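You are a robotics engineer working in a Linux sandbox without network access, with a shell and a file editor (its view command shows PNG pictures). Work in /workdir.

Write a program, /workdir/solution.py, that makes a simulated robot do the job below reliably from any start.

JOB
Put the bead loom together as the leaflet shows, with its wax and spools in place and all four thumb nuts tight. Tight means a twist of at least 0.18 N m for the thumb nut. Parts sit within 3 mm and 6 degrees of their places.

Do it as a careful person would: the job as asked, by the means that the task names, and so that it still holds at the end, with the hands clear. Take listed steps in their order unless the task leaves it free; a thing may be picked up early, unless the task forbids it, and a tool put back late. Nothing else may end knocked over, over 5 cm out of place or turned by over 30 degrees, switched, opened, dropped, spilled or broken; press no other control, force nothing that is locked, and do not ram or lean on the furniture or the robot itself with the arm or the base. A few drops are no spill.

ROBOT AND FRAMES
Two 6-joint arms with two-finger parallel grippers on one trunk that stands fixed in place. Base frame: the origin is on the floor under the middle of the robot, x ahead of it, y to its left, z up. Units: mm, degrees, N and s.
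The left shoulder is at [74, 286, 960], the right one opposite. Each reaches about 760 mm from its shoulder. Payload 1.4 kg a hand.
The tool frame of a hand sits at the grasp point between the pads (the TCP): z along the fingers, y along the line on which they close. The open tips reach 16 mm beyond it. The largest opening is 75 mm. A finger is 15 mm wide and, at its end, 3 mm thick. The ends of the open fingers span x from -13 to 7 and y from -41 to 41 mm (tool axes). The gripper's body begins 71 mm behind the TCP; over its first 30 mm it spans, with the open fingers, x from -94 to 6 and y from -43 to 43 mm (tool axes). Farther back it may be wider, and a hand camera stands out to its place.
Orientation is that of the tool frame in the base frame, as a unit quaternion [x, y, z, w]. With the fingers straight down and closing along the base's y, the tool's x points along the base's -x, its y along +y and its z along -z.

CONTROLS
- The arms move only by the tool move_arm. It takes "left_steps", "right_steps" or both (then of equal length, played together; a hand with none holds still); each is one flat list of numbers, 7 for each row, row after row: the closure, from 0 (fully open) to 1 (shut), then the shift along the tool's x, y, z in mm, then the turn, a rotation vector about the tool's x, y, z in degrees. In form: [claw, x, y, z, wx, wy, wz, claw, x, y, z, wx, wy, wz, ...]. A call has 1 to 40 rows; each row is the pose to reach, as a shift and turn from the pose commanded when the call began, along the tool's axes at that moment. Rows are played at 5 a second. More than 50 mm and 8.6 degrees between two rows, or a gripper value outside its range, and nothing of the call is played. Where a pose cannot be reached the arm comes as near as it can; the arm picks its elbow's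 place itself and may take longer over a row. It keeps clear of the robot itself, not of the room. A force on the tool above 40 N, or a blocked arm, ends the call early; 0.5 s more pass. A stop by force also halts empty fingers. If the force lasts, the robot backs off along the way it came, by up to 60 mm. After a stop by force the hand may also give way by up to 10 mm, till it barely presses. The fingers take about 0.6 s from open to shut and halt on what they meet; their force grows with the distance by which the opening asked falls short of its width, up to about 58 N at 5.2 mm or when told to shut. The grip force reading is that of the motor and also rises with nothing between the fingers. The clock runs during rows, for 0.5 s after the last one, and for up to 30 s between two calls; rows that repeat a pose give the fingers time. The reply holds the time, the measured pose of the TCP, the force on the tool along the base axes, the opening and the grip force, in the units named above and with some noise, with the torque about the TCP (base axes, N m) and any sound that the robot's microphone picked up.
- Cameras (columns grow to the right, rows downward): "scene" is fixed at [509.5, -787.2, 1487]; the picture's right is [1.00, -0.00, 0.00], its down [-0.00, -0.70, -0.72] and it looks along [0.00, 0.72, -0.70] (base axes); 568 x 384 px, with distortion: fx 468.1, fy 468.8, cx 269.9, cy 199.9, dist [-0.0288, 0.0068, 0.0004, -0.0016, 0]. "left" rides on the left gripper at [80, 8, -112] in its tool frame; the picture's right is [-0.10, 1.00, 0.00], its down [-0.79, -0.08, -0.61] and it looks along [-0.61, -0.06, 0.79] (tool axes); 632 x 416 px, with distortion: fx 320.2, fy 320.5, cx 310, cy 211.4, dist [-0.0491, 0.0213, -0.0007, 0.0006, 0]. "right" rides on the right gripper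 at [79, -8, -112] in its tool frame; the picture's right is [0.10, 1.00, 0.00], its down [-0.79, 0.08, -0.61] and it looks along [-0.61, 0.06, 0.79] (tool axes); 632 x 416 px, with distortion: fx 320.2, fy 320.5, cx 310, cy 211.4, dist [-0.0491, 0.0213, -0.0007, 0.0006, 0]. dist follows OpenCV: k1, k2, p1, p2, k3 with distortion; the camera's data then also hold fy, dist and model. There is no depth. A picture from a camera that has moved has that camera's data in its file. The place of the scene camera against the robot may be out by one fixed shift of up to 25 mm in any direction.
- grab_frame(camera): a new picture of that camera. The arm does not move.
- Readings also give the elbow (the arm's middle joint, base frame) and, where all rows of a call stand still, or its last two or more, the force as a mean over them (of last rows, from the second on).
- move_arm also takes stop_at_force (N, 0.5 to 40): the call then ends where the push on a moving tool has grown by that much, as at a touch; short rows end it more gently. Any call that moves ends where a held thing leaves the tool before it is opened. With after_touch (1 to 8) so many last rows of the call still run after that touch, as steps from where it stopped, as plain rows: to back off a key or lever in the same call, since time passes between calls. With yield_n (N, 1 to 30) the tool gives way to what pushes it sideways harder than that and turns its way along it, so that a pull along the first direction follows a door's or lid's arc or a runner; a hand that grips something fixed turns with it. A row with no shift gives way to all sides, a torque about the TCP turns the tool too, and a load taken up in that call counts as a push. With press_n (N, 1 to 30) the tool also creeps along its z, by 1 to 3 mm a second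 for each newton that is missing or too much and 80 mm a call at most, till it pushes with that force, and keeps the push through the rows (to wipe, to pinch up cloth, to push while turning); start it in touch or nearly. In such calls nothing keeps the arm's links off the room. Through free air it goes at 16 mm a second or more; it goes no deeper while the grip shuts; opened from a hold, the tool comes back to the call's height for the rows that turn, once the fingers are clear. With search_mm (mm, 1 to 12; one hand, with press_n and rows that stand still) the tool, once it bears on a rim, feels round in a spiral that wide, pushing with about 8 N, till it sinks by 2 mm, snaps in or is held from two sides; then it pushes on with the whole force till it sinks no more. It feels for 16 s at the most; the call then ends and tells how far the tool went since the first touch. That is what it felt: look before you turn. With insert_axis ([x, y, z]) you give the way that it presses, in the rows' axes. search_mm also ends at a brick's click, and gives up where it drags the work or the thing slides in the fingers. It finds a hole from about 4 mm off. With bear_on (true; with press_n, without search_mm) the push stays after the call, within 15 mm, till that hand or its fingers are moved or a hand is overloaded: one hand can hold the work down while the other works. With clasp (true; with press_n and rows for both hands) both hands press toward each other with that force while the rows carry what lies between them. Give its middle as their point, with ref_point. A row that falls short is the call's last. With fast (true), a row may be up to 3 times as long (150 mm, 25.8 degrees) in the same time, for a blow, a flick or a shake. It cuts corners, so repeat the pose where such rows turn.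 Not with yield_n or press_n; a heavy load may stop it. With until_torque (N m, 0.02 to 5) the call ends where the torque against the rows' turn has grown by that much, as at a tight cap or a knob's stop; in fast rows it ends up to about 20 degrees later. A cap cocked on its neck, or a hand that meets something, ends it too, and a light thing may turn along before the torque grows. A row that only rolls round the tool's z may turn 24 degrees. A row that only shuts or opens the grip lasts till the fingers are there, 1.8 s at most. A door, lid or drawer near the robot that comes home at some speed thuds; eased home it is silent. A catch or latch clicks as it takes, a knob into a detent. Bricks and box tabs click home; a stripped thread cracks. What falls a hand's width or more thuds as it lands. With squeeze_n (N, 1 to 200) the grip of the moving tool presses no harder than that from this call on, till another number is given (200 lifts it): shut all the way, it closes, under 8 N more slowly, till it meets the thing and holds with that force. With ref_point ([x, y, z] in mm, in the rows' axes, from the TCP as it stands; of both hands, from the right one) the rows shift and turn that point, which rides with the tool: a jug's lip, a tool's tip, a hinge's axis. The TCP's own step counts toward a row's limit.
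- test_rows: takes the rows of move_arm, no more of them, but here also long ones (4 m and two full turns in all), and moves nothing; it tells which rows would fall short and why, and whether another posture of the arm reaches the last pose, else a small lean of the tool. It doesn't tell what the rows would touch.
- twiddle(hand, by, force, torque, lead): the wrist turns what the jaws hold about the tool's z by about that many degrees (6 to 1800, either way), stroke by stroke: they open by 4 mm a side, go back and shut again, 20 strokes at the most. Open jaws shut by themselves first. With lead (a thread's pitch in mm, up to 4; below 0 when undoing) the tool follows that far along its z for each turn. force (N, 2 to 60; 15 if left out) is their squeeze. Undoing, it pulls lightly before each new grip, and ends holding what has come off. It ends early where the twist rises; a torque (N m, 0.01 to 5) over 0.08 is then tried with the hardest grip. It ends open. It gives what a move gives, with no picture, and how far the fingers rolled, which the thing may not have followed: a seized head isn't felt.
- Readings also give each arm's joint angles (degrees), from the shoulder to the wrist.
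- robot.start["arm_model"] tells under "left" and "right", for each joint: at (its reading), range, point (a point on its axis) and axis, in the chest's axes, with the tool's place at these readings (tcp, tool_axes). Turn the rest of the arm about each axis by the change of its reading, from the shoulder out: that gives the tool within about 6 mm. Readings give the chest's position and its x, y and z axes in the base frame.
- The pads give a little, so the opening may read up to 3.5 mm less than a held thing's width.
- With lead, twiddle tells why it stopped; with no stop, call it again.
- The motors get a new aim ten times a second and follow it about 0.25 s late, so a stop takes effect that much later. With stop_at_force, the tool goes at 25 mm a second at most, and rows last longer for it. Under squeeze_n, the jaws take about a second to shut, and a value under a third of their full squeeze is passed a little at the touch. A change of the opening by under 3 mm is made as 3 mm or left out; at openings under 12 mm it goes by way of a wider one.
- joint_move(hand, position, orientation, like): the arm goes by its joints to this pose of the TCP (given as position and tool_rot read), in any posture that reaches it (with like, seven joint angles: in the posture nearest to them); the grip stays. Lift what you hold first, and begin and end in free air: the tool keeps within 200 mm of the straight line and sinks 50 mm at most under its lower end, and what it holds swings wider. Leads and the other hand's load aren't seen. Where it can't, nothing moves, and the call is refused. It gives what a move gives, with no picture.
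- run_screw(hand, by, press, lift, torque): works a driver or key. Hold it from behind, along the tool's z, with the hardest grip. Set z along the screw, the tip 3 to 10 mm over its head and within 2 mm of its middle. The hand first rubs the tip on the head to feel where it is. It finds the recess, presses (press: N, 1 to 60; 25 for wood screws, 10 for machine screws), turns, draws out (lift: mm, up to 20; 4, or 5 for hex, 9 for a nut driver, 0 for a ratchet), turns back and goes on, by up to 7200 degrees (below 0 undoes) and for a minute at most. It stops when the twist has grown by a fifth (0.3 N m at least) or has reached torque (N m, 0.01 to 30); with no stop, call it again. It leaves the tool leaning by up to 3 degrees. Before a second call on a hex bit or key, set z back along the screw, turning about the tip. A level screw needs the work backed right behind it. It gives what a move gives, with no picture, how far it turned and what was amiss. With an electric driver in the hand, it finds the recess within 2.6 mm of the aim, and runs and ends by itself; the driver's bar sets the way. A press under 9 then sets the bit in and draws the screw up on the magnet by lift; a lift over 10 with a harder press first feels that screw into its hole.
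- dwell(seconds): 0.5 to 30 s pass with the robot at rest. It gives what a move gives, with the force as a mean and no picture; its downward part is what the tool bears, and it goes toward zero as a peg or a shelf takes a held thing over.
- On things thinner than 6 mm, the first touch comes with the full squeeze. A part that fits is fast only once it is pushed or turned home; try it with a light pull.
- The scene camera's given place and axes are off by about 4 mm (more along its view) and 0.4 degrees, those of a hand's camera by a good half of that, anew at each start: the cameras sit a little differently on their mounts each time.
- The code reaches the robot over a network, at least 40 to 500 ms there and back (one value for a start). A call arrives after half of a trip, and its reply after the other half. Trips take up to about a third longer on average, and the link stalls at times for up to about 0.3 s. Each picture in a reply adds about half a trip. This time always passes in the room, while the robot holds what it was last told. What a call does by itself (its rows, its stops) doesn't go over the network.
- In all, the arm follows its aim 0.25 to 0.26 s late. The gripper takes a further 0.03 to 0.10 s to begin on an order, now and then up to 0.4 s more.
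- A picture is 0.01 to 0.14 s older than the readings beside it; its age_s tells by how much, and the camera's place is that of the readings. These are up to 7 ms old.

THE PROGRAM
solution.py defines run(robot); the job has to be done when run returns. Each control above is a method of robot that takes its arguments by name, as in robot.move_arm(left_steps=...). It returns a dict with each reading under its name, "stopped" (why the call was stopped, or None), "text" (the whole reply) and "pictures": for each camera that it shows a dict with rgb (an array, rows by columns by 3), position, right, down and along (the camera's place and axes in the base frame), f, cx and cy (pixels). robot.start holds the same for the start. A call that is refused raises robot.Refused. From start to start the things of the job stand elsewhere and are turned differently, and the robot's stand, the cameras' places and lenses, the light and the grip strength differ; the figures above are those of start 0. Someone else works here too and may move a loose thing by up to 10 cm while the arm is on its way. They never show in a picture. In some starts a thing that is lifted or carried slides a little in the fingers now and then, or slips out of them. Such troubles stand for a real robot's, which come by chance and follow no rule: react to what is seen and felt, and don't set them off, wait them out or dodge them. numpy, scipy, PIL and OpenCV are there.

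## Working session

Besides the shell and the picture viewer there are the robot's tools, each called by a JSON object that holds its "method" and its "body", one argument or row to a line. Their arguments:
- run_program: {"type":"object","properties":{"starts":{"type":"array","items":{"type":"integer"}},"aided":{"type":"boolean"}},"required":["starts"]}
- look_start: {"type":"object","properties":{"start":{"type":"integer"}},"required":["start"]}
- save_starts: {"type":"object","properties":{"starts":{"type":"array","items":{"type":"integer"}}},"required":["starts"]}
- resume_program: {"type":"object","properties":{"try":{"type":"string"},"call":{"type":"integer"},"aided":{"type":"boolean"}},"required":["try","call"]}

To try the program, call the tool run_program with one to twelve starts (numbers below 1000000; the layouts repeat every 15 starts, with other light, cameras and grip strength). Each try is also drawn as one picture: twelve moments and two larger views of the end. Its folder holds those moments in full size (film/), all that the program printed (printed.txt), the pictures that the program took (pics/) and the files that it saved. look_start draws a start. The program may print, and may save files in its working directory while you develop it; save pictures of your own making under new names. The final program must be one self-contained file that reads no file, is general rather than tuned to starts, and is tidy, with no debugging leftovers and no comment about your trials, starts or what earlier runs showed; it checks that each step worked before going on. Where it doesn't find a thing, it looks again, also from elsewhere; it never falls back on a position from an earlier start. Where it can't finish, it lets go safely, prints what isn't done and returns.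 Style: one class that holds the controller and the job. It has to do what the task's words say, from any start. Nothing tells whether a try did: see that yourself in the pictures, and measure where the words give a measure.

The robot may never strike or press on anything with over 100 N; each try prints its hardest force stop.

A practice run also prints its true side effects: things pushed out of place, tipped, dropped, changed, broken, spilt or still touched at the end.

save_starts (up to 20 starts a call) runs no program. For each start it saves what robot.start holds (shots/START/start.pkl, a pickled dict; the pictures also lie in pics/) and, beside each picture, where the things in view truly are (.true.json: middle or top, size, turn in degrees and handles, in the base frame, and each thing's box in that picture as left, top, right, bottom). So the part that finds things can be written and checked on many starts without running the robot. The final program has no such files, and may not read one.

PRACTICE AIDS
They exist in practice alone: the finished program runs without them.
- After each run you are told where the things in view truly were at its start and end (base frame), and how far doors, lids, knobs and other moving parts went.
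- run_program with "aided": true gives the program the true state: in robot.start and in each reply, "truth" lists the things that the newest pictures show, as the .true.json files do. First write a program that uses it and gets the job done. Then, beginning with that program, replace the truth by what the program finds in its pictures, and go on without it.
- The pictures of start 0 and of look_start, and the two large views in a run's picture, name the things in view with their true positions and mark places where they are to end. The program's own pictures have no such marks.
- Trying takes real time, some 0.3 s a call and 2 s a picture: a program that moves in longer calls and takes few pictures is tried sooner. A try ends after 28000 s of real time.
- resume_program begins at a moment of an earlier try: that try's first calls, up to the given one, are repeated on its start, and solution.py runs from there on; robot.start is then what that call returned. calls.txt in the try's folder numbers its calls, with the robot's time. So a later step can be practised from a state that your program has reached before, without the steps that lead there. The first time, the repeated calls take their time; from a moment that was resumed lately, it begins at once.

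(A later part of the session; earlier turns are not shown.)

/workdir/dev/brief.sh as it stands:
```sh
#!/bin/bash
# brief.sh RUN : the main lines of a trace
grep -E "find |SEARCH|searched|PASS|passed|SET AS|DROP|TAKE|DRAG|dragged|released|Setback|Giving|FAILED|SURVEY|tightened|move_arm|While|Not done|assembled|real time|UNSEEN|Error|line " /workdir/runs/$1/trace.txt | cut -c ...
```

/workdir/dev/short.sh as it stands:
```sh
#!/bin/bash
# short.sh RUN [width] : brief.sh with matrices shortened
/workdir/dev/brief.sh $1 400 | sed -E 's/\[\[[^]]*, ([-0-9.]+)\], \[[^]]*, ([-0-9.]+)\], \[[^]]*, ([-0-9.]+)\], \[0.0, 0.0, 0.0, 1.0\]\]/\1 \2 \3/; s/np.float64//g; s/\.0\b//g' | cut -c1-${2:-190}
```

{"method": "run_program", "body": {
  "starts": [66,67,68,69,70,71,72,73,74,75,76,77],
  "aided": true
}}

```text
start 66: the program ran to its end; ended at 1392 s after 791 calls; force stops 0; side effects: none; picture: runs/053_start66/film.png
truly, at the start (base frame, mm): loom bed middle [465.0, 147.0, 784.0], turned 90.0 degrees; thread wax middle [299.0, 181.0, 750.0], turned -136.0 degrees; warp spool middle [443.0, -202.0, 760.0], turned -39.0 degrees; loom side middle [633.0, 282.0, 763.0], turned -104.0 degrees; warp roller middle [477.0, 470.0, 763.0], turned -89.0 degrees; comb bar middle [450.0, -86.0, 749.0], turned -47.0 degrees; warp spool middle [336.0, -8.0, 760.0], turned -2.0 degrees; loom side middle [631.0, -14.0, 763.0], turned -94.0 degrees; warp roller middle [478.0, 410.0, 763.0], turned -89.0 degrees; comb bar middle [545.0, -173.0, 749.0], turned -16.0 degrees; thumb nut middle [264.0, -12.0, 748.0], turned 54.0 degrees; thumb nut middle [305.0, -77.0, 748.0], turned 151.0 degrees; thumb nut middle [299.0, 275.0, 748.0], turned 69.0 degrees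; thumb nut middle [412.0, -276.0, 748.0], turned -105.0 degrees; roller rest middle [478.0, 441.0, 753.0], turned -89.0 degrees
truly, at the end (base frame, mm): loom bed middle [465.0, 148.0, 784.0], turned 90.0 degrees; loom side middle [415.0, 148.0, 781.0], turned -90.0 degrees; warp roller middle [466.0, 30.0, 789.0], turned -90.0 degrees; comb bar middle [465.0, 227.0, 813.0], turned -90.0 degrees; warp spool middle [465.0, 197.0, 778.0], turned -141.0 degrees; loom side middle [515.0, 148.0, 781.0], turned -90.0 degrees; warp roller middle [464.0, 266.0, 789.0], turned -90.0 degrees; thumb nut middle [514.0, 228.0, 824.0], turned 2.0 degrees; thumb nut middle [414.0, 227.0, 824.0], turned 146.0 degrees; roller rest middle [478.0, 438.0, 753.0], turned -89.0 degrees
Setback: the comb isn't where it was.
[307 589s]   LOWER FAILED
[662] move_arm None ["left hand out of reach, approached as far as the arm can: row 1 (row 1: the arm can't take that pose from this posture; short by
Setback: the hand was stopped at a nut.
The loom is assembled.
real time 2056 cpu 181

start 67: the program ran to its end; ended at 1345 s after 705 calls; force stops 0; side effects: none; picture: runs/053_start67/film.png
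truly, at the start (base frame, mm): loom bed middle [454.0, 33.0, 784.0], turned 100.0 degrees; thread wax middle [411.0, -185.0, 750.0], turned 174.0 degrees; warp spool middle [314.0, -256.0, 760.0], turned -179.0 degrees; loom side middle [642.0, 334.0, 763.0], turned -90.0 degrees; warp roller middle [387.0, 318.0, 763.0], turned -95.0 degrees; comb bar middle [564.0, -342.0, 749.0], turned -87.0 degrees; warp spool middle [317.0, -130.0, 760.0], turned 138.0 degrees; loom side middle [598.0, -15.0, 763.0], turned 84.0 degrees; warp roller middle [382.0, 258.0, 763.0], turned -95.0 degrees; comb bar middle [612.0, -242.0, 749.0], turned 50.0 degrees; thumb nut middle [320.0, 88.0, 748.0], turned 180.0 degrees; thumb nut middle [540.0, 326.0, 748.0], turned -146.0 degrees; thumb nut middle [390.0, -248.0, 748.0], turned -107.0 degrees; thumb nut middle [661.0, -105.0, 748.0], turned 55.0 degrees; roller rest middle [385.0, 288.0, 753.0], turned -95.0 degrees
truly, at the end (base frame, mm): loom bed middle [454.0, 33.0, 784.0], turned 100.0 degrees; loom side middle [504.0, 41.0, 781.0], turned 100.0 degrees; warp spool middle [446.0, 82.0, 778.0], turned -26.0 degrees; loom side middle [405.0, 24.0, 781.0], turned 100.0 degrees; warp roller middle [433.0, 149.0, 789.0], turned -80.0 degrees; comb bar middle [440.0, 113.0, 813.0], turned 100.0 degrees; thumb nut middle [391.0, 103.0, 824.0], turned 143.0 degrees; thumb nut middle [489.0, 121.0, 824.0], turned 165.0 degrees; roller rest middle [385.0, 287.0, 753.0], turned -95.0 degrees
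The loom is assembled.
real time 1994 cpu 147

start 68: the program ran to its end; ended at 1244 s after 762 calls; force stops 0; side effects: none; picture: runs/053_start68/film.png
truly, at the start (base frame, mm): loom bed middle [460.0, 140.0, 784.0], turned -90.0 degrees; thread wax middle [377.0, -82.0, 750.0], turned -137.0 degrees; warp spool middle [301.0, -131.0, 760.0], turned 90.0 degrees; loom side middle [653.0, 301.0, 763.0], turned -98.0 degrees; warp roller middle [424.0, 475.0, 763.0], turned -87.0 degrees; comb bar middle [501.0, -78.0, 749.0], turned 90.0 degrees; warp spool middle [403.0, -272.0, 760.0], turned -92.0 degrees; loom side middle [648.0, -28.0, 763.0], turned -77.0 degrees; warp roller middle [428.0, 415.0, 763.0], turned -87.0 degrees; comb bar middle [500.0, -163.0, 749.0], turned -109.0 degrees; thumb nut middle [537.0, 344.0, 748.0], turned 90.0 degrees; thumb nut middle [353.0, 169.0, 748.0], turned -51.0 degrees; thumb nut middle [313.0, -2.0, 748.0], turned -114.0 degrees; thumb nut middle [350.0, 53.0, 748.0], turned -33.0 degrees; roller rest middle [426.0, 445.0, 753.0], turned -87.0 degrees
truly, at the end (base frame, mm): loom bed middle [456.0, 141.0, 784.0], turned -90.0 degrees; thread wax middle [456.0, 140.0, 768.0], turned -132.0 degrees; warp spool middle [457.0, 190.0, 778.0], turned -54.0 degrees; loom side middle [406.0, 141.0, 781.0], turned 90.0 degrees; warp roller middle [457.0, 23.0, 789.0], turned -90.0 degrees; warp spool middle [456.0, 91.0, 778.0], turned -109.0 degrees; loom side middle [507.0, 141.0, 781.0], turned -90.0 degrees; comb bar middle [457.0, 61.0, 813.0], turned -90.0 degrees; thumb nut middle [406.0, 61.0, 824.0], turned 30.0 degrees; thumb nut middle [506.0, 61.0, 824.0], turned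 -80.0 degrees; roller rest middle [425.0, 444.0, 753.0], turned -87.0 degrees
[383] move_arm stopped in row 4 (left hand): the held thing left the tool; the commanded pose is now the measured one ['stopped in row 4 (left hand): 
The loom is assembled.
real time 1997 cpu 175

start 69: the program ran to its end; ended at 1675 s after 895 calls; force stops 0; side effects: none; picture: runs/053_start69/film.png
truly, at the start (base frame, mm): loom bed middle [397.0, 186.0, 784.0], turned -93.0 degrees; thread wax middle [264.0, -126.0, 750.0], turned 19.0 degrees; warp spool middle [283.0, 192.0, 760.0], turned -179.0 degrees; loom side middle [576.0, 355.0, 763.0], turned -79.0 degrees; warp roller middle [341.0, 501.0, 763.0], turned -72.0 degrees; comb bar middle [514.0, -153.0, 749.0], turned -12.0 degrees; warp spool middle [439.0, -8.0, 760.0], turned 177.0 degrees; loom side middle [589.0, -3.0, 763.0], turned -79.0 degrees; warp roller middle [360.0, 444.0, 763.0], turned -72.0 degrees; comb bar middle [444.0, -254.0, 749.0], turned -92.0 degrees; thumb nut middle [575.0, 173.0, 748.0], turned -129.0 degrees; thumb nut middle [275.0, 124.0, 748.0], turned -49.0 degrees; thumb nut middle [330.0, -91.0, 748.0], turned -174.0 degrees; thumb nut middle [316.0, -25.0, 748.0], turned -126.0 degrees; roller rest middle [350.0, 473.0, 753.0], turned -72.0 degrees
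truly, at the end (base frame, mm): loom bed middle [396.0, 185.0, 784.0], turned -93.0 degrees; thread wax middle [396.0, 186.0, 768.0], turned -33.0 degrees; warp spool middle [393.0, 136.0, 778.0], turned -74.0 degrees; loom side middle [345.0, 189.0, 781.0], turned 87.0 degrees; warp roller middle [389.0, 68.0, 789.0], turned -93.0 degrees; comb bar middle [401.0, 265.0, 813.0], turned -93.0 degrees; warp spool middle [398.0, 235.0, 778.0], turned 24.0 degrees; loom side middle [447.0, 183.0, 781.0], turned -93.0 degrees; warp roller middle [403.0, 303.0, 789.0], turned -94.0 degrees; comb bar middle [393.0, 106.0, 813.0], turned -93.0 degrees; thumb nut middle [450.0, 263.0, 824.0], turned -155.0 degrees; thumb nut middle [442.0, 103.0, 824.0], turned -92.0 degrees; thumb nut middle [342.0, 108.0, 824.0], turned 4.0 degrees; roller rest middle [350.0, 471.0, 753.0], turned -72.0 degrees
[24] move_arm stopped in row 5 (left hand): the held thing left the tool; the commanded pose is now the measured one ['stopped in row 5 (left hand): t
Setback: the arm was stopped.
Setback: the spool isn't where it was.
[289] move_arm stopped in row 5 (left hand): the held thing left the tool; the commanded pose is now the measured one ['stopped in row 5 (left hand): 
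Setback: the arm was stopped.
[307] move_arm stopped in row 5 (left hand): the held thing left the tool; the commanded pose is now the measured one ['stopped in row 5 (left hand): 
[378 761s]   LOWER FAILED
Setback: the comb has slid too far in the fingers.
[389 784s]   LOWER FAILED
Setback: the comb isn't in the hand.
The loom is assembled.
real time 2312 cpu 279

start 70: the program ran to its end; ended at 1389 s after 757 calls; force stops 0; side effects: none; picture: runs/053_start70/film.png
truly, at the start (base frame, mm): loom bed middle [423.0, 48.0, 784.0], turned -46.0 degrees; thread wax middle [468.0, -243.0, 750.0], turned 130.0 degrees; warp spool middle [483.0, -170.0, 760.0], turned 139.0 degrees; loom side middle [373.0, 300.0, 763.0], turned -60.0 degrees; warp roller middle [206.0, 214.0, 763.0], turned -52.0 degrees; comb bar middle [638.0, -69.0, 749.0], turned 27.0 degrees; warp spool middle [530.0, -261.0, 760.0], turned -78.0 degrees; loom side middle [620.0, 71.0, 763.0], turned 139.0 degrees; warp roller middle [243.0, 167.0, 763.0], turned -52.0 degrees; comb bar middle [599.0, -356.0, 749.0], turned -77.0 degrees; thumb nut middle [388.0, -68.0, 748.0], turned 41.0 degrees; thumb nut middle [264.0, -7.0, 748.0], turned 65.0 degrees; thumb nut middle [316.0, -100.0, 748.0], turned 18.0 degrees; thumb nut middle [582.0, -155.0, 748.0], turned 14.0 degrees; roller rest middle [224.0, 191.0, 753.0], turned -52.0 degrees; leaflet middle [680.0, 266.0, 873.0], turned -40.0 degrees
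truly, at the end (base frame, mm): loom bed middle [424.0, 49.0, 784.0], turned -47.0 degrees; thread wax middle [423.0, 49.0, 768.0], turned 167.0 degrees; warp spool middle [390.0, 84.0, 778.0], turned -179.0 degrees; loom side middle [460.0, 83.0, 781.0], turned -47.0 degrees; warp roller middle [342.0, 134.0, 789.0], turned -47.0 degrees; comb bar middle [369.0, 106.0, 813.0], turned 133.0 degrees; warp spool middle [457.0, 13.0, 778.0], turned 160.0 degrees; loom side middle [386.0, 15.0, 781.0], turned 133.0 degrees; warp roller middle [503.0, -38.0, 789.0], turned -47.0 degrees; comb bar middle [478.0, -10.0, 813.0], turned -47.0 degrees; thumb nut middle [332.0, 73.0, 824.0], turned 42.0 degrees; thumb nut middle [405.0, 141.0, 824.0], turned -7.0 degrees; thumb nut middle [442.0, -44.0, 824.0], turned 21.0 degrees; thumb nut middle [515.0, 25.0, 824.0], turned 13.0 degrees; sealed bead pot middle [389.0, 629.0, 779.0], turned -45.0 degrees; sealed bead pot middle [318.0, 686.0, 779.0], turned -45.0 degrees
[145] move_arm stopped in row 4 (left hand): the held thing left the tool; the commanded pose is now the measured one ['stopped in row 4 (left hand): 
Setback: the arm was stopped.
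Setback: the comb isn't where it was.
The loom is assembled.
real time 2156 cpu 235

start 71: the program ran to its end; ended at 1376 s after 732 calls; force stops 0; side effects: none; picture: runs/053_start71/film.png
truly, at the start (base frame, mm): loom bed middle [410.0, -10.0, 784.0], turned -90.0 degrees; thread wax middle [255.0, -15.0, 750.0], turned -139.0 degrees; warp spool middle [359.0, -344.0, 760.0], turned 79.0 degrees; loom side middle [579.0, 248.0, 763.0], turned 59.0 degrees; warp roller middle [330.0, 322.0, 763.0], turned -81.0 degrees; comb bar middle [357.0, -438.0, 749.0], turned -139.0 degrees; warp spool middle [246.0, -249.0, 760.0], turned 147.0 degrees; loom side middle [527.0, -259.0, 763.0], turned -97.0 degrees; warp roller middle [339.0, 263.0, 763.0], turned -81.0 degrees; comb bar middle [624.0, -253.0, 749.0], turned -164.0 degrees; thumb nut middle [267.0, -141.0, 748.0], turned -174.0 degrees; thumb nut middle [250.0, -194.0, 748.0], turned 87.0 degrees; thumb nut middle [429.0, -208.0, 748.0], turned 37.0 degrees; thumb nut middle [345.0, -235.0, 748.0], turned 144.0 degrees; roller rest middle [334.0, 293.0, 753.0], turned -81.0 degrees
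truly, at the end (base frame, mm): loom bed middle [410.0, -9.0, 784.0], turned -90.0 degrees; thread wax middle [409.0, -9.0, 768.0], turned 83.0 degrees; warp spool middle [409.0, 40.0, 778.0], turned -37.0 degrees; loom side middle [461.0, -9.0, 781.0], turned -90.0 degrees; warp roller middle [411.0, 109.0, 789.0], turned -90.0 degrees; comb bar middle [411.0, -89.0, 813.0], turned -90.0 degrees; warp spool middle [411.0, -59.0, 778.0], turned -39.0 degrees; loom side middle [361.0, -10.0, 781.0], turned -90.0 degrees; warp roller middle [411.0, -127.0, 789.0], turned -90.0 degrees; comb bar middle [410.0, 70.0, 813.0], turned -90.0 degrees; thumb nut middle [460.0, 71.0, 824.0], turned -147.0 degrees; thumb nut middle [360.0, 70.0, 824.0], turned -92.0 degrees; thumb nut middle [460.0, -89.0, 824.0], turned -162.0 degrees; thumb nut middle [360.0, -90.0, 824.0], turned -90.0 degrees; roller rest middle [334.0, 294.0, 753.0], turned -82.0 degrees
[215] move_arm stopped in row 6 (right hand): the held thing left the tool; the commanded pose is now the measured one ['stopped in row 6 (right hand)
The loom is assembled.
real time 2054 cpu 161

start 72: the program ran to its end; ended at 1152 s after 705 calls; force stops 0; side effects: none; picture: runs/053_start72/film.png
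truly, at the start (base frame, mm): loom bed middle [452.0, 73.0, 784.0], turned -91.0 degrees; thread wax middle [318.0, 72.0, 750.0], turned -132.0 degrees; warp spool middle [377.0, -181.0, 760.0], turned 79.0 degrees; loom side middle [632.0, 291.0, 763.0], turned 83.0 degrees; warp roller middle [479.0, 357.0, 763.0], turned -92.0 degrees; comb bar middle [409.0, -380.0, 749.0], turned 98.0 degrees; warp spool middle [308.0, -261.0, 760.0], turned -69.0 degrees; loom side middle [597.0, -27.0, 763.0], turned -101.0 degrees; warp roller middle [477.0, 297.0, 763.0], turned -92.0 degrees; comb bar middle [498.0, -235.0, 749.0], turned -128.0 degrees; thumb nut middle [295.0, -145.0, 748.0], turned 24.0 degrees; thumb nut middle [573.0, 161.0, 748.0], turned -103.0 degrees; thumb nut middle [335.0, 143.0, 748.0], turned -112.0 degrees; thumb nut middle [380.0, -267.0, 748.0], turned -118.0 degrees; roller rest middle [478.0, 328.0, 753.0], turned -92.0 degrees
truly, at the end (base frame, mm): loom bed middle [452.0, 73.0, 784.0], turned -91.0 degrees; thread wax middle [452.0, 73.0, 768.0], turned -139.0 degrees; warp spool middle [453.0, 122.0, 778.0], turned 120.0 degrees; loom side middle [502.0, 72.0, 781.0], turned -91.0 degrees; warp roller middle [450.0, -45.0, 789.0], turned -91.0 degrees; comb bar middle [451.0, -7.0, 813.0], turned 89.0 degrees; warp spool middle [452.0, 24.0, 778.0], turned 129.0 degrees; loom side middle [403.0, 74.0, 781.0], turned -91.0 degrees; warp roller middle [455.0, 191.0, 789.0], turned -91.0 degrees; comb bar middle [453.0, 153.0, 813.0], turned -91.0 degrees; thumb nut middle [401.0, -6.0, 824.0], turned 50.0 degrees; thumb nut middle [504.0, 152.0, 824.0], turned -141.0 degrees; thumb nut middle [404.0, 154.0, 824.0], turned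 32.0 degrees; thumb nut middle [501.0, -8.0, 824.0], turned -58.0 degrees; roller rest middle [477.0, 327.0, 753.0], turned -92.0 degrees
The loom is assembled.
real time 1826 cpu 145

start 73: the program ran to its end; ended at 1376 s after 783 calls; force stops 0; side effects: none; picture: runs/053_start73/film.png
truly, at the start (base frame, mm): loom bed middle [360.0, -210.0, 784.0], turned -90.0 degrees; thread wax middle [258.0, -475.0, 750.0], turned 11.0 degrees; warp spool middle [385.0, -558.0, 760.0], turned -30.0 degrees; loom side middle [537.0, -26.0, 763.0], turned 91.0 degrees; warp roller middle [298.0, 121.0, 763.0], turned -100.0 degrees; comb bar middle [397.0, -447.0, 749.0], turned 64.0 degrees; warp spool middle [255.0, -571.0, 760.0], turned 71.0 degrees; loom side middle [520.0, -321.0, 763.0], turned -94.0 degrees; warp roller middle [287.0, 62.0, 763.0], turned -100.0 degrees; comb bar middle [485.0, -563.0, 749.0], turned 177.0 degrees; thumb nut middle [241.0, -224.0, 748.0], turned -4.0 degrees; thumb nut middle [209.0, -410.0, 748.0], turned 148.0 degrees; thumb nut middle [217.0, -278.0, 748.0], turned 119.0 degrees; thumb nut middle [241.0, -148.0, 748.0], turned -104.0 degrees; roller rest middle [293.0, 93.0, 753.0], turned -100.0 degrees
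truly, at the end (base frame, mm): loom bed middle [360.0, -210.0, 784.0], turned -90.0 degrees; thread wax middle [360.0, -210.0, 768.0], turned 81.0 degrees; warp spool middle [360.0, -260.0, 778.0], turned 14.0 degrees; loom side middle [311.0, -210.0, 781.0], turned 90.0 degrees; warp roller middle [360.0, -328.0, 789.0], turned -90.0 degrees; comb bar middle [361.0, -290.0, 813.0], turned 90.0 degrees; warp spool middle [359.0, -162.0, 778.0], turned 148.0 degrees; loom side middle [410.0, -210.0, 781.0], turned 90.0 degrees; warp roller middle [361.0, -91.0, 789.0], turned -90.0 degrees; comb bar middle [361.0, -131.0, 813.0], turned -90.0 degrees; thumb nut middle [410.0, -290.0, 824.0], turned -144.0 degrees; thumb nut middle [310.0, -291.0, 824.0], turned -114.0 degrees; thumb nut middle [310.0, -131.0, 824.0], turned -175.0 degrees; roller rest middle [292.0, 89.0, 753.0], turned -101.0 degrees
Setback: the wax isn't where it was.
[165 326s]   LOWER FAILED
[176 343s]   LOWER FAILED
[189 364s]   LOWER FAILED
[200 380s]   LOWER FAILED
[217 408s]   LOWER FAILED
[228 424s]   LOWER FAILED
[239 441s]   LOWER FAILED
The loom is assembled.
real time 2177 cpu 170

start 74: the program ran to its end; ended at 1473 s after 810 calls; force stops 0; side effects: none; picture: runs/053_start74/film.png
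truly, at the start (base frame, mm): loom bed middle [455.0, 70.0, 784.0], turned -81.0 degrees; thread wax middle [551.0, -235.0, 750.0], turned 178.0 degrees; warp spool middle [357.0, -370.0, 760.0], turned -14.0 degrees; loom side middle [667.0, 314.0, 763.0], turned -95.0 degrees; warp roller middle [465.0, 362.0, 763.0], turned -92.0 degrees; comb bar middle [485.0, -183.0, 749.0], turned -93.0 degrees; warp spool middle [359.0, -283.0, 760.0], turned 103.0 degrees; loom side middle [645.0, -144.0, 763.0], turned -99.0 degrees; warp roller middle [464.0, 302.0, 763.0], turned -92.0 degrees; comb bar middle [550.0, -355.0, 749.0], turned 88.0 degrees; thumb nut middle [649.0, 30.0, 748.0], turned 119.0 degrees; thumb nut middle [310.0, 95.0, 748.0], turned -70.0 degrees; thumb nut middle [321.0, -184.0, 748.0], turned -107.0 degrees; thumb nut middle [307.0, -75.0, 748.0], turned -114.0 degrees; roller rest middle [464.0, 333.0, 753.0], turned -92.0 degrees
truly, at the end (base frame, mm): loom bed middle [455.0, 69.0, 784.0], turned -81.0 degrees; thread wax middle [455.0, 70.0, 768.0], turned -105.0 degrees; warp spool middle [462.0, 21.0, 778.0], turned -134.0 degrees; loom side middle [504.0, 77.0, 781.0], turned 99.0 degrees; warp roller middle [474.0, -47.0, 789.0], turned -81.0 degrees; comb bar middle [468.0, -9.0, 813.0], turned -81.0 degrees; warp spool middle [448.0, 117.0, 778.0], turned 84.0 degrees; loom side middle [406.0, 62.0, 781.0], turned -81.0 degrees; comb bar middle [443.0, 149.0, 813.0], turned 99.0 degrees; thumb nut middle [517.0, -2.0, 824.0], turned 102.0 degrees; thumb nut middle [492.0, 156.0, 824.0], turned 79.0 degrees; thumb nut middle [418.0, -18.0, 824.0], turned -154.0 degrees; roller rest middle [463.0, 332.0, 753.0], turned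 -92.0 degrees
Setback: the wax has slid too far in the fingers.
[26] move_arm stopped in row 1 (right hand): the held thing left the tool; the commanded pose is now the measured one ['stopped in row 1 (right hand):
Setback: the arm was stopped.
[105] move_arm stopped in row 8 (right hand): the held thing left the tool; the commanded pose is now the measured one ['stopped in row 8 (right hand)
Setback: the arm was stopped.
[782] move_arm stopped in row 7 (right hand): the held thing left the tool; the commanded pose is now the measured one ['stopped in row 7 (right hand)
The loom is assembled.
real time 2291 cpu 191

start 75: the program ran to its end; ended at 3604 s after 2593 calls; force stops 0; side effects: none; picture: runs/053_start75/film.png
truly, at the start (base frame, mm): loom bed middle [443.0, -31.0, 784.0], turned -47.0 degrees; thread wax middle [547.0, -338.0, 750.0], turned -150.0 degrees; warp spool middle [621.0, -196.0, 760.0], turned -11.0 degrees; loom side middle [507.0, 104.0, 763.0], turned 126.0 degrees; warp roller middle [222.0, 193.0, 763.0], turned -70.0 degrees; comb bar middle [729.0, -364.0, 749.0], turned -179.0 degrees; warp spool middle [603.0, -286.0, 760.0], turned -105.0 degrees; loom side middle [540.0, 189.0, 763.0], turned -46.0 degrees; warp roller middle [243.0, 136.0, 763.0], turned -70.0 degrees; comb bar middle [671.0, -89.0, 749.0], turned -132.0 degrees; thumb nut middle [299.0, -42.0, 748.0], turned -47.0 degrees; thumb nut middle [310.0, -118.0, 748.0], turned 111.0 degrees; thumb nut middle [448.0, -235.0, 748.0], turned 70.0 degrees; thumb nut middle [760.0, -183.0, 748.0], turned -40.0 degrees; roller rest middle [232.0, 165.0, 753.0], turned -70.0 degrees
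truly, at the end (base frame, mm): 
right hand): the held thing left the tool; the commanded pose is now the measured one ['stopped in row 2 (right hand
[1963] move_arm stopped in row 1 (right hand): the held thing left the tool; the commanded pose is now the measured one ['stopped in row 1 (right hand
[1967] move_arm stopped in row 2 (right hand): the held thing left the tool; the commanded pose is now the measured one ['stopped in row 2 (right hand
[1972] move_arm stopped in row 1 (right hand): the held thing left the tool; the commanded pose is now the measured one ['stopped in row 1 (right hand
[1977] move_arm stopped in row 2 (right hand): the held thing left the tool; the commanded pose is now the measured one ['stopped in row 2 (right hand
[1982] move_arm stopped in row 1 (right hand): the held thing left the tool; the commanded pose is now the measured one ['stopped in row 1 (right hand
[1987] move_arm stopped in row 1 (right hand): the held thing left the tool; the commanded pose is now the measured one ['stopped in row 1 (right hand
[1992] move_arm stopped in row 2 (right hand): the held thing left the tool; the commanded pose is now the measured one ['stopped in row 2 (right hand
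[2028] move_arm stopped in row 2 (right hand): the held thing left the tool; the commanded pose is now the measured one ['stopped in row 2 (right hand
[2032] move_arm stopped in row 2 (right hand): the held thing left the tool; the commanded pose is now the measured one ['stopped in row 2 (right hand
[2037] move_arm stopped in row 2 (right hand): the held thing left the tool; the commanded pose is now the measured one ['stopped in row 2 (right hand
[2042] move_arm stopped in row 1 (right hand): the held thing left the tool; the commanded pose is now the measured one ['stopped in row 1 (right hand
Setback: a nut doesn't come tight.
Setback: the bed stands elsewhere.
Setback: a nut doesn't come tight.
[2311] move_arm None ["right hand out of reach, approached as far as the arm can: row 1 (row 1: the arm can't take that pose from this posture; short 
Setback: the hand was stopped at a nut.
[2372] move_arm stopped in row 2 (right hand): the held thing left the tool; the commanded pose is now the measured one ['stopped in row 2 (right hand
[2526] move_arm stopped in row 1 (right hand): the held thing left the tool; the commanded pose is now the measured one ['stopped in row 1 (right hand
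Setback: a nut doesn't come tight.
Giving up: a nut doesn't come tight.
Not done: 1 x nut not tight.
real time 6801 cpu 439

start 76: the program ran to its end; ended at 1337 s after 733 calls; force stops 0; side effects: none; picture: runs/053_start76/film.png
truly, at the start (base frame, mm): loom bed middle [460.0, 240.0, 784.0], turned -90.0 degrees; thread wax middle [546.0, 45.0, 750.0], turned -18.0 degrees; warp spool middle [334.0, 98.0, 760.0], turned -72.0 degrees; loom side middle [652.0, 281.0, 763.0], turned 102.0 degrees; warp roller middle [379.0, 563.0, 763.0], turned -78.0 degrees; comb bar middle [425.0, -4.0, 749.0], turned 158.0 degrees; warp spool middle [397.0, -113.0, 760.0], turned -139.0 degrees; loom side middle [620.0, -57.0, 763.0], turned 91.0 degrees; warp roller middle [391.0, 504.0, 763.0], turned -78.0 degrees; comb bar middle [468.0, -208.0, 749.0], turned 103.0 degrees; thumb nut middle [313.0, 378.0, 748.0], turned 86.0 degrees; thumb nut middle [300.0, 285.0, 748.0], turned -147.0 degrees; thumb nut middle [317.0, 232.0, 748.0], turned -59.0 degrees; thumb nut middle [308.0, -18.0, 748.0], turned -84.0 degrees; roller rest middle [385.0, 534.0, 753.0], turned -78.0 degrees
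truly, at the end (base frame, mm): loom bed middle [459.0, 240.0, 784.0], turned -90.0 degrees; thread wax middle [459.0, 240.0, 768.0], turned 0.0 degrees; warp spool middle [459.0, 289.0, 778.0], turned 162.0 degrees; loom side middle [409.0, 240.0, 781.0], turned 89.0 degrees; warp roller middle [458.0, 122.0, 789.0], turned -91.0 degrees; comb bar middle [460.0, 320.0, 813.0], turned -90.0 degrees; warp spool middle [459.0, 191.0, 778.0], turned -110.0 degrees; loom side middle [509.0, 239.0, 781.0], turned 90.0 degrees; warp roller middle [461.0, 357.0, 789.0], turned -91.0 degrees; comb bar middle [458.0, 161.0, 813.0], turned 89.0 degrees; thumb nut middle [510.0, 319.0, 824.0], turned -100.0 degrees; thumb nut middle [410.0, 320.0, 824.0], turned 106.0 degrees; roller rest middle [385.0, 532.0, 753.0], turned -78.0 degrees
Setback: the nut stands elsewhere.
The loom is assembled.
real time 1979 cpu 160

start 77: the program ran to its end; ended at 1290 s after 730 calls; force stops 0; side effects: none; picture: runs/053_start77/film.png
truly, at the start (base frame, mm): loom bed middle [453.0, -17.0, 784.0], turned -41.0 degrees; thread wax middle [652.0, -390.0, 750.0], turned 45.0 degrees; warp spool middle [653.0, -100.0, 760.0], turned -63.0 degrees; loom side middle [560.0, 146.0, 763.0], turned 139.0 degrees; warp roller middle [266.0, 207.0, 763.0], turned -39.0 degrees; comb bar middle [706.0, -283.0, 749.0], turned -24.0 degrees; warp spool middle [571.0, -333.0, 760.0], turned 131.0 degrees; loom side middle [620.0, 7.0, 763.0], turned -44.0 degrees; warp roller middle [313.0, 170.0, 763.0], turned -39.0 degrees; comb bar middle [675.0, -223.0, 749.0], turned -45.0 degrees; thumb nut middle [515.0, -228.0, 748.0], turned 165.0 degrees; thumb nut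 middle [563.0, -256.0, 748.0], turned -68.0 degrees; thumb nut middle [471.0, 145.0, 748.0], turned 71.0 degrees; thumb nut middle [634.0, -342.0, 748.0], turned 143.0 degrees; roller rest middle [289.0, 189.0, 753.0], turned -39.0 degrees
truly, at the end (base frame, mm): loom bed middle [451.0, -18.0, 784.0], turned -42.0 degrees; thread wax middle [451.0, -18.0, 768.0], turned 86.0 degrees; warp spool middle [488.0, -51.0, 778.0], turned -69.0 degrees; loom side middle [418.0, -54.0, 781.0], turned 138.0 degrees; warp roller middle [365.0, 62.0, 789.0], turned -42.0 degrees; comb bar middle [510.0, -71.0, 813.0], turned -42.0 degrees; warp spool middle [415.0, 15.0, 778.0], turned 173.0 degrees; loom side middle [486.0, 19.0, 781.0], turned -42.0 degrees; warp roller middle [540.0, -96.0, 789.0], turned -42.0 degrees; comb bar middle [392.0, 36.0, 813.0], turned -42.0 degrees; thumb nut middle [359.0, -1.0, 824.0], turned 6.0 degrees; thumb nut middle [477.0, -109.0, 824.0], turned 82.0 degrees; thumb nut middle [426.0, 73.0, 824.0], turned -151.0 degrees; thumb nut middle [544.0, -35.0, 824.0], turned 144.0 degrees; sealed bead pot middle [389.0, 615.0, 779.0], turned -45.0 degrees; sealed bead pot middle [460.0, 559.0, 779.0], turned -45.0 degrees
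The loom is assembled.
real time 1986 cpu 141
```

```bash
cd /workdir; for d in runs/053_*; do echo $d $(grep -o "PAST SEAT [-0-9]*" $d/trace.txt | awk '{print $3}'); done; dev/short.sh 053_start75 200 | sed -n '/TAKE nut/,$p' | grep -v "left the tool" | head -40
```

```text
runs/053_start66 34 34 34 1 36
runs/053_start67 27 28 30 29
runs/053_start68 20 23 32 32
runs/053_start69 31 30 31 32
runs/053_start70 25 25 25 28
runs/053_start71 25 26 30 27
runs/053_start72 29 30 30 32
runs/053_start73 26 39 28 34
runs/053_start74 26 35 28 31
runs/053_start75 26 27 26 0 0 0 0 0 0 0 0 0 0 0 0 0
runs/053_start76 31 35 31 29
runs/053_start77 24 23 25 24
[278 498s] TAKE nut right cost 1 lean 0 grip [-3.  0. 22.] askew  at [ 311. -119.  740.] -> seat [-80. -50.] true ([310, -118, 748], 111, 0)
[297 531s]   released bed67 nut75 nut66 ([352, -6, 830], -46, 0) bed [([443, -31, 784], -47, 0)]
      [372] move_arm stopped in row 3 (right hand): the torque grew by the amount asked; the commanded pose is now the measured one ['stopped in row 3 (right hand): the torque grew by the amount asked
[380 668s]   tightened 2240 ([352, -5, 824], -72, 0) PAST SEAT 26 bed [([443, -30, 784], -47, 0)]
[380 668s] TAKE nut right cost 1.1 lean 0 grip [-3.  0. 22.] askew  at [ 449. -236.  740.] -> seat [ 80. -50.] true ([448, -235, 748], 70, 0)
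[402 711s]   LOWER FAILED
[415 727s]   released bed63 nut74 ([460, -123, 830], -100, 0) bed [([443, -30, 784], -47, 0)]
      [486] move_arm stopped in row 5 (right hand): the torque grew by the amount asked; the commanded pose is now the measured one ['stopped in row 5 (right hand): the torque grew by the amount asked
[494 854s]   tightened 2236 ([460, -123, 824], -127, 0) PAST SEAT 27 bed [([443, -31, 784], -47, 0)]
[494 854s] TAKE nut left cost 1.2 lean 0 grip [-3.  0. 22.] askew  at [300. -42. 740.] -> seat [-80.  50.] true ([299, -42, 748], -47, 0)
[517 898s]   released bed65 res81 nut69 ([425, 62, 830], 134, 0) bed [([443, -31, 784], -47, 0)]
      [587] move_arm stopped in row 8 (left hand): the torque grew by the amount asked; the commanded pose is now the measured one ['stopped in row 8 (left hand): the torque grew by the amount asked; 
[595 1024s]   tightened 2240 ([426, 62, 824], 108, 0) PAST SEAT 26 bed [([443, -31, 784], -48, 0)]
[595 1024s] TAKE nut right cost 7.1 lean 55 grip [-10.   0.  20.] askew  at [ 762. -186.  740.] -> seat [80. 50.] true ([760, -183, 748], -40, 0)
[619 1067s]   LOWER FAILED
[630 1082s]   LOWER FAILED
[640 1098s]   LOWER FAILED
[655 1120s]   LOWER FAILED
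[667 1134s]   released bed70 nut32 ([542, -48, 828], -24, 9) bed [([443, -31, 784], -48, 0)]
[808 1306s]   tightened 0 ([542, -48, 828], -24, 9) PAST SEAT 0 bed [([443, -31, 784], -48, 0)]
Setback: a nut doesn't come tight.
[978 1515s]   tightened 0 ([542, -48, 828], -24, 9) PAST SEAT 0 bed [([443, -31, 784], -48, 0)]
Setback: a nut doesn't come tight.
[1114 1682s]   tightened 0 ([542, -48, 828], -24, 9) PAST SEAT 0 bed [([443, -31, 784], -48, 0)]
Setback: a nut doesn't come tight.
[1261 1862s]   tightened 0 ([542, -48, 828], -24, 9) PAST SEAT 0 bed [([443, -31, 784], -48, 0)]
Setback: a nut doesn't come tight.
      [1271] move_arm stopped in row 4 (right hand): the torque grew by the amount asked; the commanded pose is now the measured one ['stopped in row 4 (right hand): the torque grew by the amount aske
      [1276] move_arm stopped in row 4 (right hand): the torque grew by the amount asked; the commanded pose is now the measured one ['stopped in row 4 (right hand): the torque grew by the amount aske
      [1282] move_arm stopped in row 4 (right hand): the torque grew by the amount asked; the commanded pose is now the measured one ['stopped in row 4 (right hand): the torque grew by the amount aske
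      [1297] move_arm None ["right hand out of reach, approached as far as the arm can: row 1 (row 1: the arm can't take that pose from this posture; short by 0 mm and 3 degrees)"]
[1298 1914s]   tightened 0 ([542, -48, 828], -24, 9) PAST SEAT 0 bed [([443, -31, 784], -48, 0)]
Setback: the hand was stopped at a nut.
      [1318] move_arm None ["right hand out of reach, approached as far as the arm can: row 1 (row 1: the arm can't take that pose from this posture; short by 0 mm and 3 degrees)"]
[1319 1948s]   tightened 0 ([542, -48, 828], -24, 9) PAST SEAT 0 bed [([443, -31, 784], -48, 0)]
Setback: the hand was stopped at a nut.
[1571 2276s]   tightened 0 ([542, -48, 828], -24, 9) PAST SEAT 0 bed [([443, -31, 784], -48, 0)]
Setback: a nut doesn't come tight.
[1823 2597s]   tightened 0 ([542, -48, 828], -24, 9) PAST SEAT 0 bed [([443, -31, 784], -48, 0)]
Setback: a nut doesn't come tight.
```

```bash
cd /workdir; sed -n '/^\[595 1024s\] TAKE/,/^\[676/p' runs/053_start75/trace.txt | grep -v settled | sed 's/\.0\b//g' | cut -c1-190 | head -50; python3 dev/show.py 053_start75 603,607,609,660,667,670 1 && echo ok
```

```text
[595 1024s] TAKE nut right cost 7.1 lean 55 grip [-10.   0.  20.] askew  at [ 762. -186.  740.] -> seat [80. 50.] true ([760, -183, 748], -40, 0)
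[605 1043s]   reached in 4 nut74 err [-1.8 -0.3 -3.7] elbow 35
[608 1046s]     load 0.68/91  in hand [ 1.  -0.2  3.4  0.  -0.2  0. ] rel [243.3  77.  -56.3] a2.3 bed None ([755, -183, 779], -39, 1)
[608 1046s]   taken, width 26 ([755, -183, 779], -39, 1)
[610 1051s]     load 0.77/95  in hand [ 0.6 -0.3  3.4 -0.2  0.  -0. ] rel [-1.4 -3.6 33.9] a0.7 bed 0.68 ([532, -56, 864], -27, 1)
[613 1057s]     load 0.66/95  in hand [ 0.3 -0.3  3.4 -0.2  0.1 -0. ] rel [-1.3  0.5 16.2] a0.1 bed 0.67 ([535, -53, 846], -26, 0)
[614 1059s]       down shake 0 [ 0.7  0.8 11.2] a0.2 F [-1.1, -0.2, 1.4] ([537, -54, 841], -26, 1)
[615 1060s]       down shake 0 [0.8 0.6 6.3] a0.3 F [-0.4, 0.2, 1.7] ([537, -54, 837], -26, 1)
[616 1061s]       down shake 0 [0.7 1.7 6.4] a1.1 F [-0.2, -0.6, 2.8] ([538, -53, 837], -26, 1)
[617 1063s]       down shake 0.925 [-0.5  2.2  6.3] a1.5 F [-1.1, -0.7, 1] ([538, -53, 837], -26, 2)
[618 1063s]     load 0.63/100  in hand [ 0.1 -0.3  3.5 -0.2  0.1 -0. ] rel [0.5 3.2 6.4] a1.6 bed 0.69 ([538, -53, 837], -26, 2)
[619 1067s]       down shake 1.05 [-0.   2.9  7.2] a2.3 F [-0.9, -1.2, 0.1] ([538, -54, 837], -27, 2)
[619 1067s]   LOWER FAILED
[621 1068s]     load 0.68/105  in hand [-0.1 -0.3  3.5 -0.2  0.3 -0. ] rel [ 0.1  0.  20.5] a1.6 bed 0.68 ([536, -55, 850], -27, 1)
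[623 1072s]     load 0.63/109  in hand [-0.2 -0.3  3.5 -0.2  0.3 -0. ] rel [-0.3  0.7 18.7] a0.1 bed 0.68 ([537, -54, 848], -26, 0)
[624 1074s]       down shake 0 [ 0.6 -0.  13.5] a0.2 F [0.4, 1, 0.8] ([536, -54, 843], -26, 0)
[625 1075s]       down shake 0 [0.1 0.1 8.1] a0.2 F [0.3, 0.4, 1.3] ([537, -54, 838], -26, 0)
[626 1076s]       down shake 0 [1.3 1.5 6.6] a0.7 F [-0.8, 0.5, 1.2] ([538, -53, 837], -26, 0)
[627 1077s]       down shake 0 [0.9 2.  6.8] a1 F [-0.4, 0.1, 1] ([539, -53, 837], -26, 1)
[628 1079s]       down shake 0.925 [1.1 2.2 6.7] a1.8 F [-2.5, -1, -0.3] ([539, -53, 837], -26, 1)
[629 1079s]     load 0.60/109  in hand [-0.3 -0.4  3.6 -0.3  0.4  0. ] rel [0.3 3.8 6.6] a1.8 bed 0.64 ([539, -53, 837], -26, 1)
[630 1082s]       down shake 1.05 [-1.1  1.6  6.6] a2.2 F [-4, -4.3, 1.3] ([537, -54, 837], -26, 1)
[630 1082s]   LOWER FAILED
[632 1084s]     load 0.66/108  in hand [-0.8 -0.4  3.6 -0.3  0.5  0. ] rel [ 0.1  0.1 19.3] a1.3 bed 0.69 ([535, -55, 849], -26, 0)
[634 1088s]     load 0.65/109  in hand [-1.  -0.4  3.6 -0.3  0.5  0. ] rel [-0.1  0.2 17.7] a0.2 bed 0.68 ([535, -55, 847], -26, 1)
[635 1090s]       down shake 0 [ 2.3 -0.4 12.5] a0.2 F [1, 2.3, 2.3] ([535, -55, 842], -26, 1)
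[636 1091s]       down shake 0 [-1.  -0.   7.2] a0.1 F [0.1, -1.2, 0.6] ([535, -55, 837], -26, 1)
[637 1092s]       down shake 0 [-0.6  1.4  5.9] a0.4 F [-0.7, -1.1, 2.2] ([535, -54, 836], -24, 5)
[638 1094s]       down shake 0.925 [0.6 1.4 5.6] a0.8 F [-0.6, -0.5, 2.4] ([536, -54, 835], -24, 6)
[639 1094s]     load 0.48/109  in hand [-1.5 -0.4  4.6 -0.2  0.3  0. ] rel [-0.4  2.3  6.4] a0.9 bed 0.68 ([536, -54, 835], -24, 6)
[640 1098s]       down shake 1.05 [1.7 1.2 6.1] a1.1 F [1.4, 1.2, 2.5] ([536, -55, 835], -24, 7)
[640 1098s]   LOWER FAILED
[642 1099s]     load 0.51/108  in hand [-1.3 -0.4  5.2 -0.2  0.2  0. ] rel [-1.3 -5.5 21.3] a0.6 bed 0.68 ([534, -56, 850], -24, 7)
[644 1102s]     load 0.52/108  in hand [-1.3 -0.5  5.3 -0.2  0.1  0. ] rel [ 2.7 -0.8 17.9] a0.1 bed 0.66 ([541, -56, 846], -24, 8)
[646 1106s]     load 0.55/109  in hand [-1.1 -0.4  5.4 -0.2 -0.1  0. ] rel [-1.6  0.8 17.8] a0.2 bed 0.68 ([538, -52, 846], -23, 8)
[647 1108s]       down shake 0 [ 0.3 -1.5 13. ] a0.1 F [-2.7, -1.8, 0.2] ([538, -53, 841], -24, 8)
[648 1109s]       down shake 0 [-0.1 -1.4  7.9] a0.4 F [-1.5, -1.5, -0.2] ([538, -53, 836], -24, 9)
[649 1110s]       down shake 0 [0.9 2.8 7.4] a0.7 F [-2, -0.8, 2.5] ([542, -51, 836], -23, 7)
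[650 1112s]       down shake 0.925 [1.1 3.6 6.2] a1.3 F [-1.2, 0, 0.3] ([542, -50, 835], -23, 7)
[651 1112s]     load 0.52/109  in hand [-1.  -0.4  5.4 -0.2 -0.2  0. ] rel [0.2 5.8 6.3] a1.5 bed 0.66 ([542, -50, 835], -23, 7)
[652 1114s]       down shake 0 [0.9 5.2 6.7] a2.3 F [3.4, 2.2, -0.9] ([542, -51, 835], -23, 6)
[653 1117s]       down shake 0.925 [0.7 0.1 8.1] a2.3 F [0.6, 0.1, 1.7] ([539, -54, 836], -23, 6)
[654 1117s]     load 0.53/109  in hand [-0.9 -0.4  5.4 -0.2 -0.3  0. ] rel [0.4 0.5 7.8] a2.4 bed 0.65 ([539, -54, 836], -23, 6)
[655 1120s]       down shake 1.05 [ 0.6 -0.4  7.9] a2 F [-0.7, 0.9, 1.5] ([538, -55, 836], -23, 7)
[655 1120s]   LOWER FAILED
[657 1122s]     load 0.60/110  in hand [-6.4 -1.4  4.8  0.1 -0.9  0. ] rel [ 2.9 -6.8 18.8] a1.8 bed 0.68 ([537, -56, 847], -23, 7)
[659 1126s]     load 0.62/93  in hand [-8.  -1.5  4.9 -0.1 -0.5  0. ] rel [ 0.8 -1.6 18.6] a0.5 bed 0.68 ([541, -50, 847], -24, 9)
[660 1128s]       down shake 0 [-0.5  0.6 13.7] a0.1 F [-0.8, -1.2, 0.4] ([543, -49, 842], -24, 9)
[661 1129s]       down shake 0 [-0.7  1.5  9.6] a0.1 F [-0.3, -0.2, 0.8] ([543, -48, 838], -24, 9)
[662 1130s]       down shake 0 [0.3 0.4 5.6] a0 F [-0.8, -0.3, 1.6] ([543, -48, 834], -24, 9)
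ok
```

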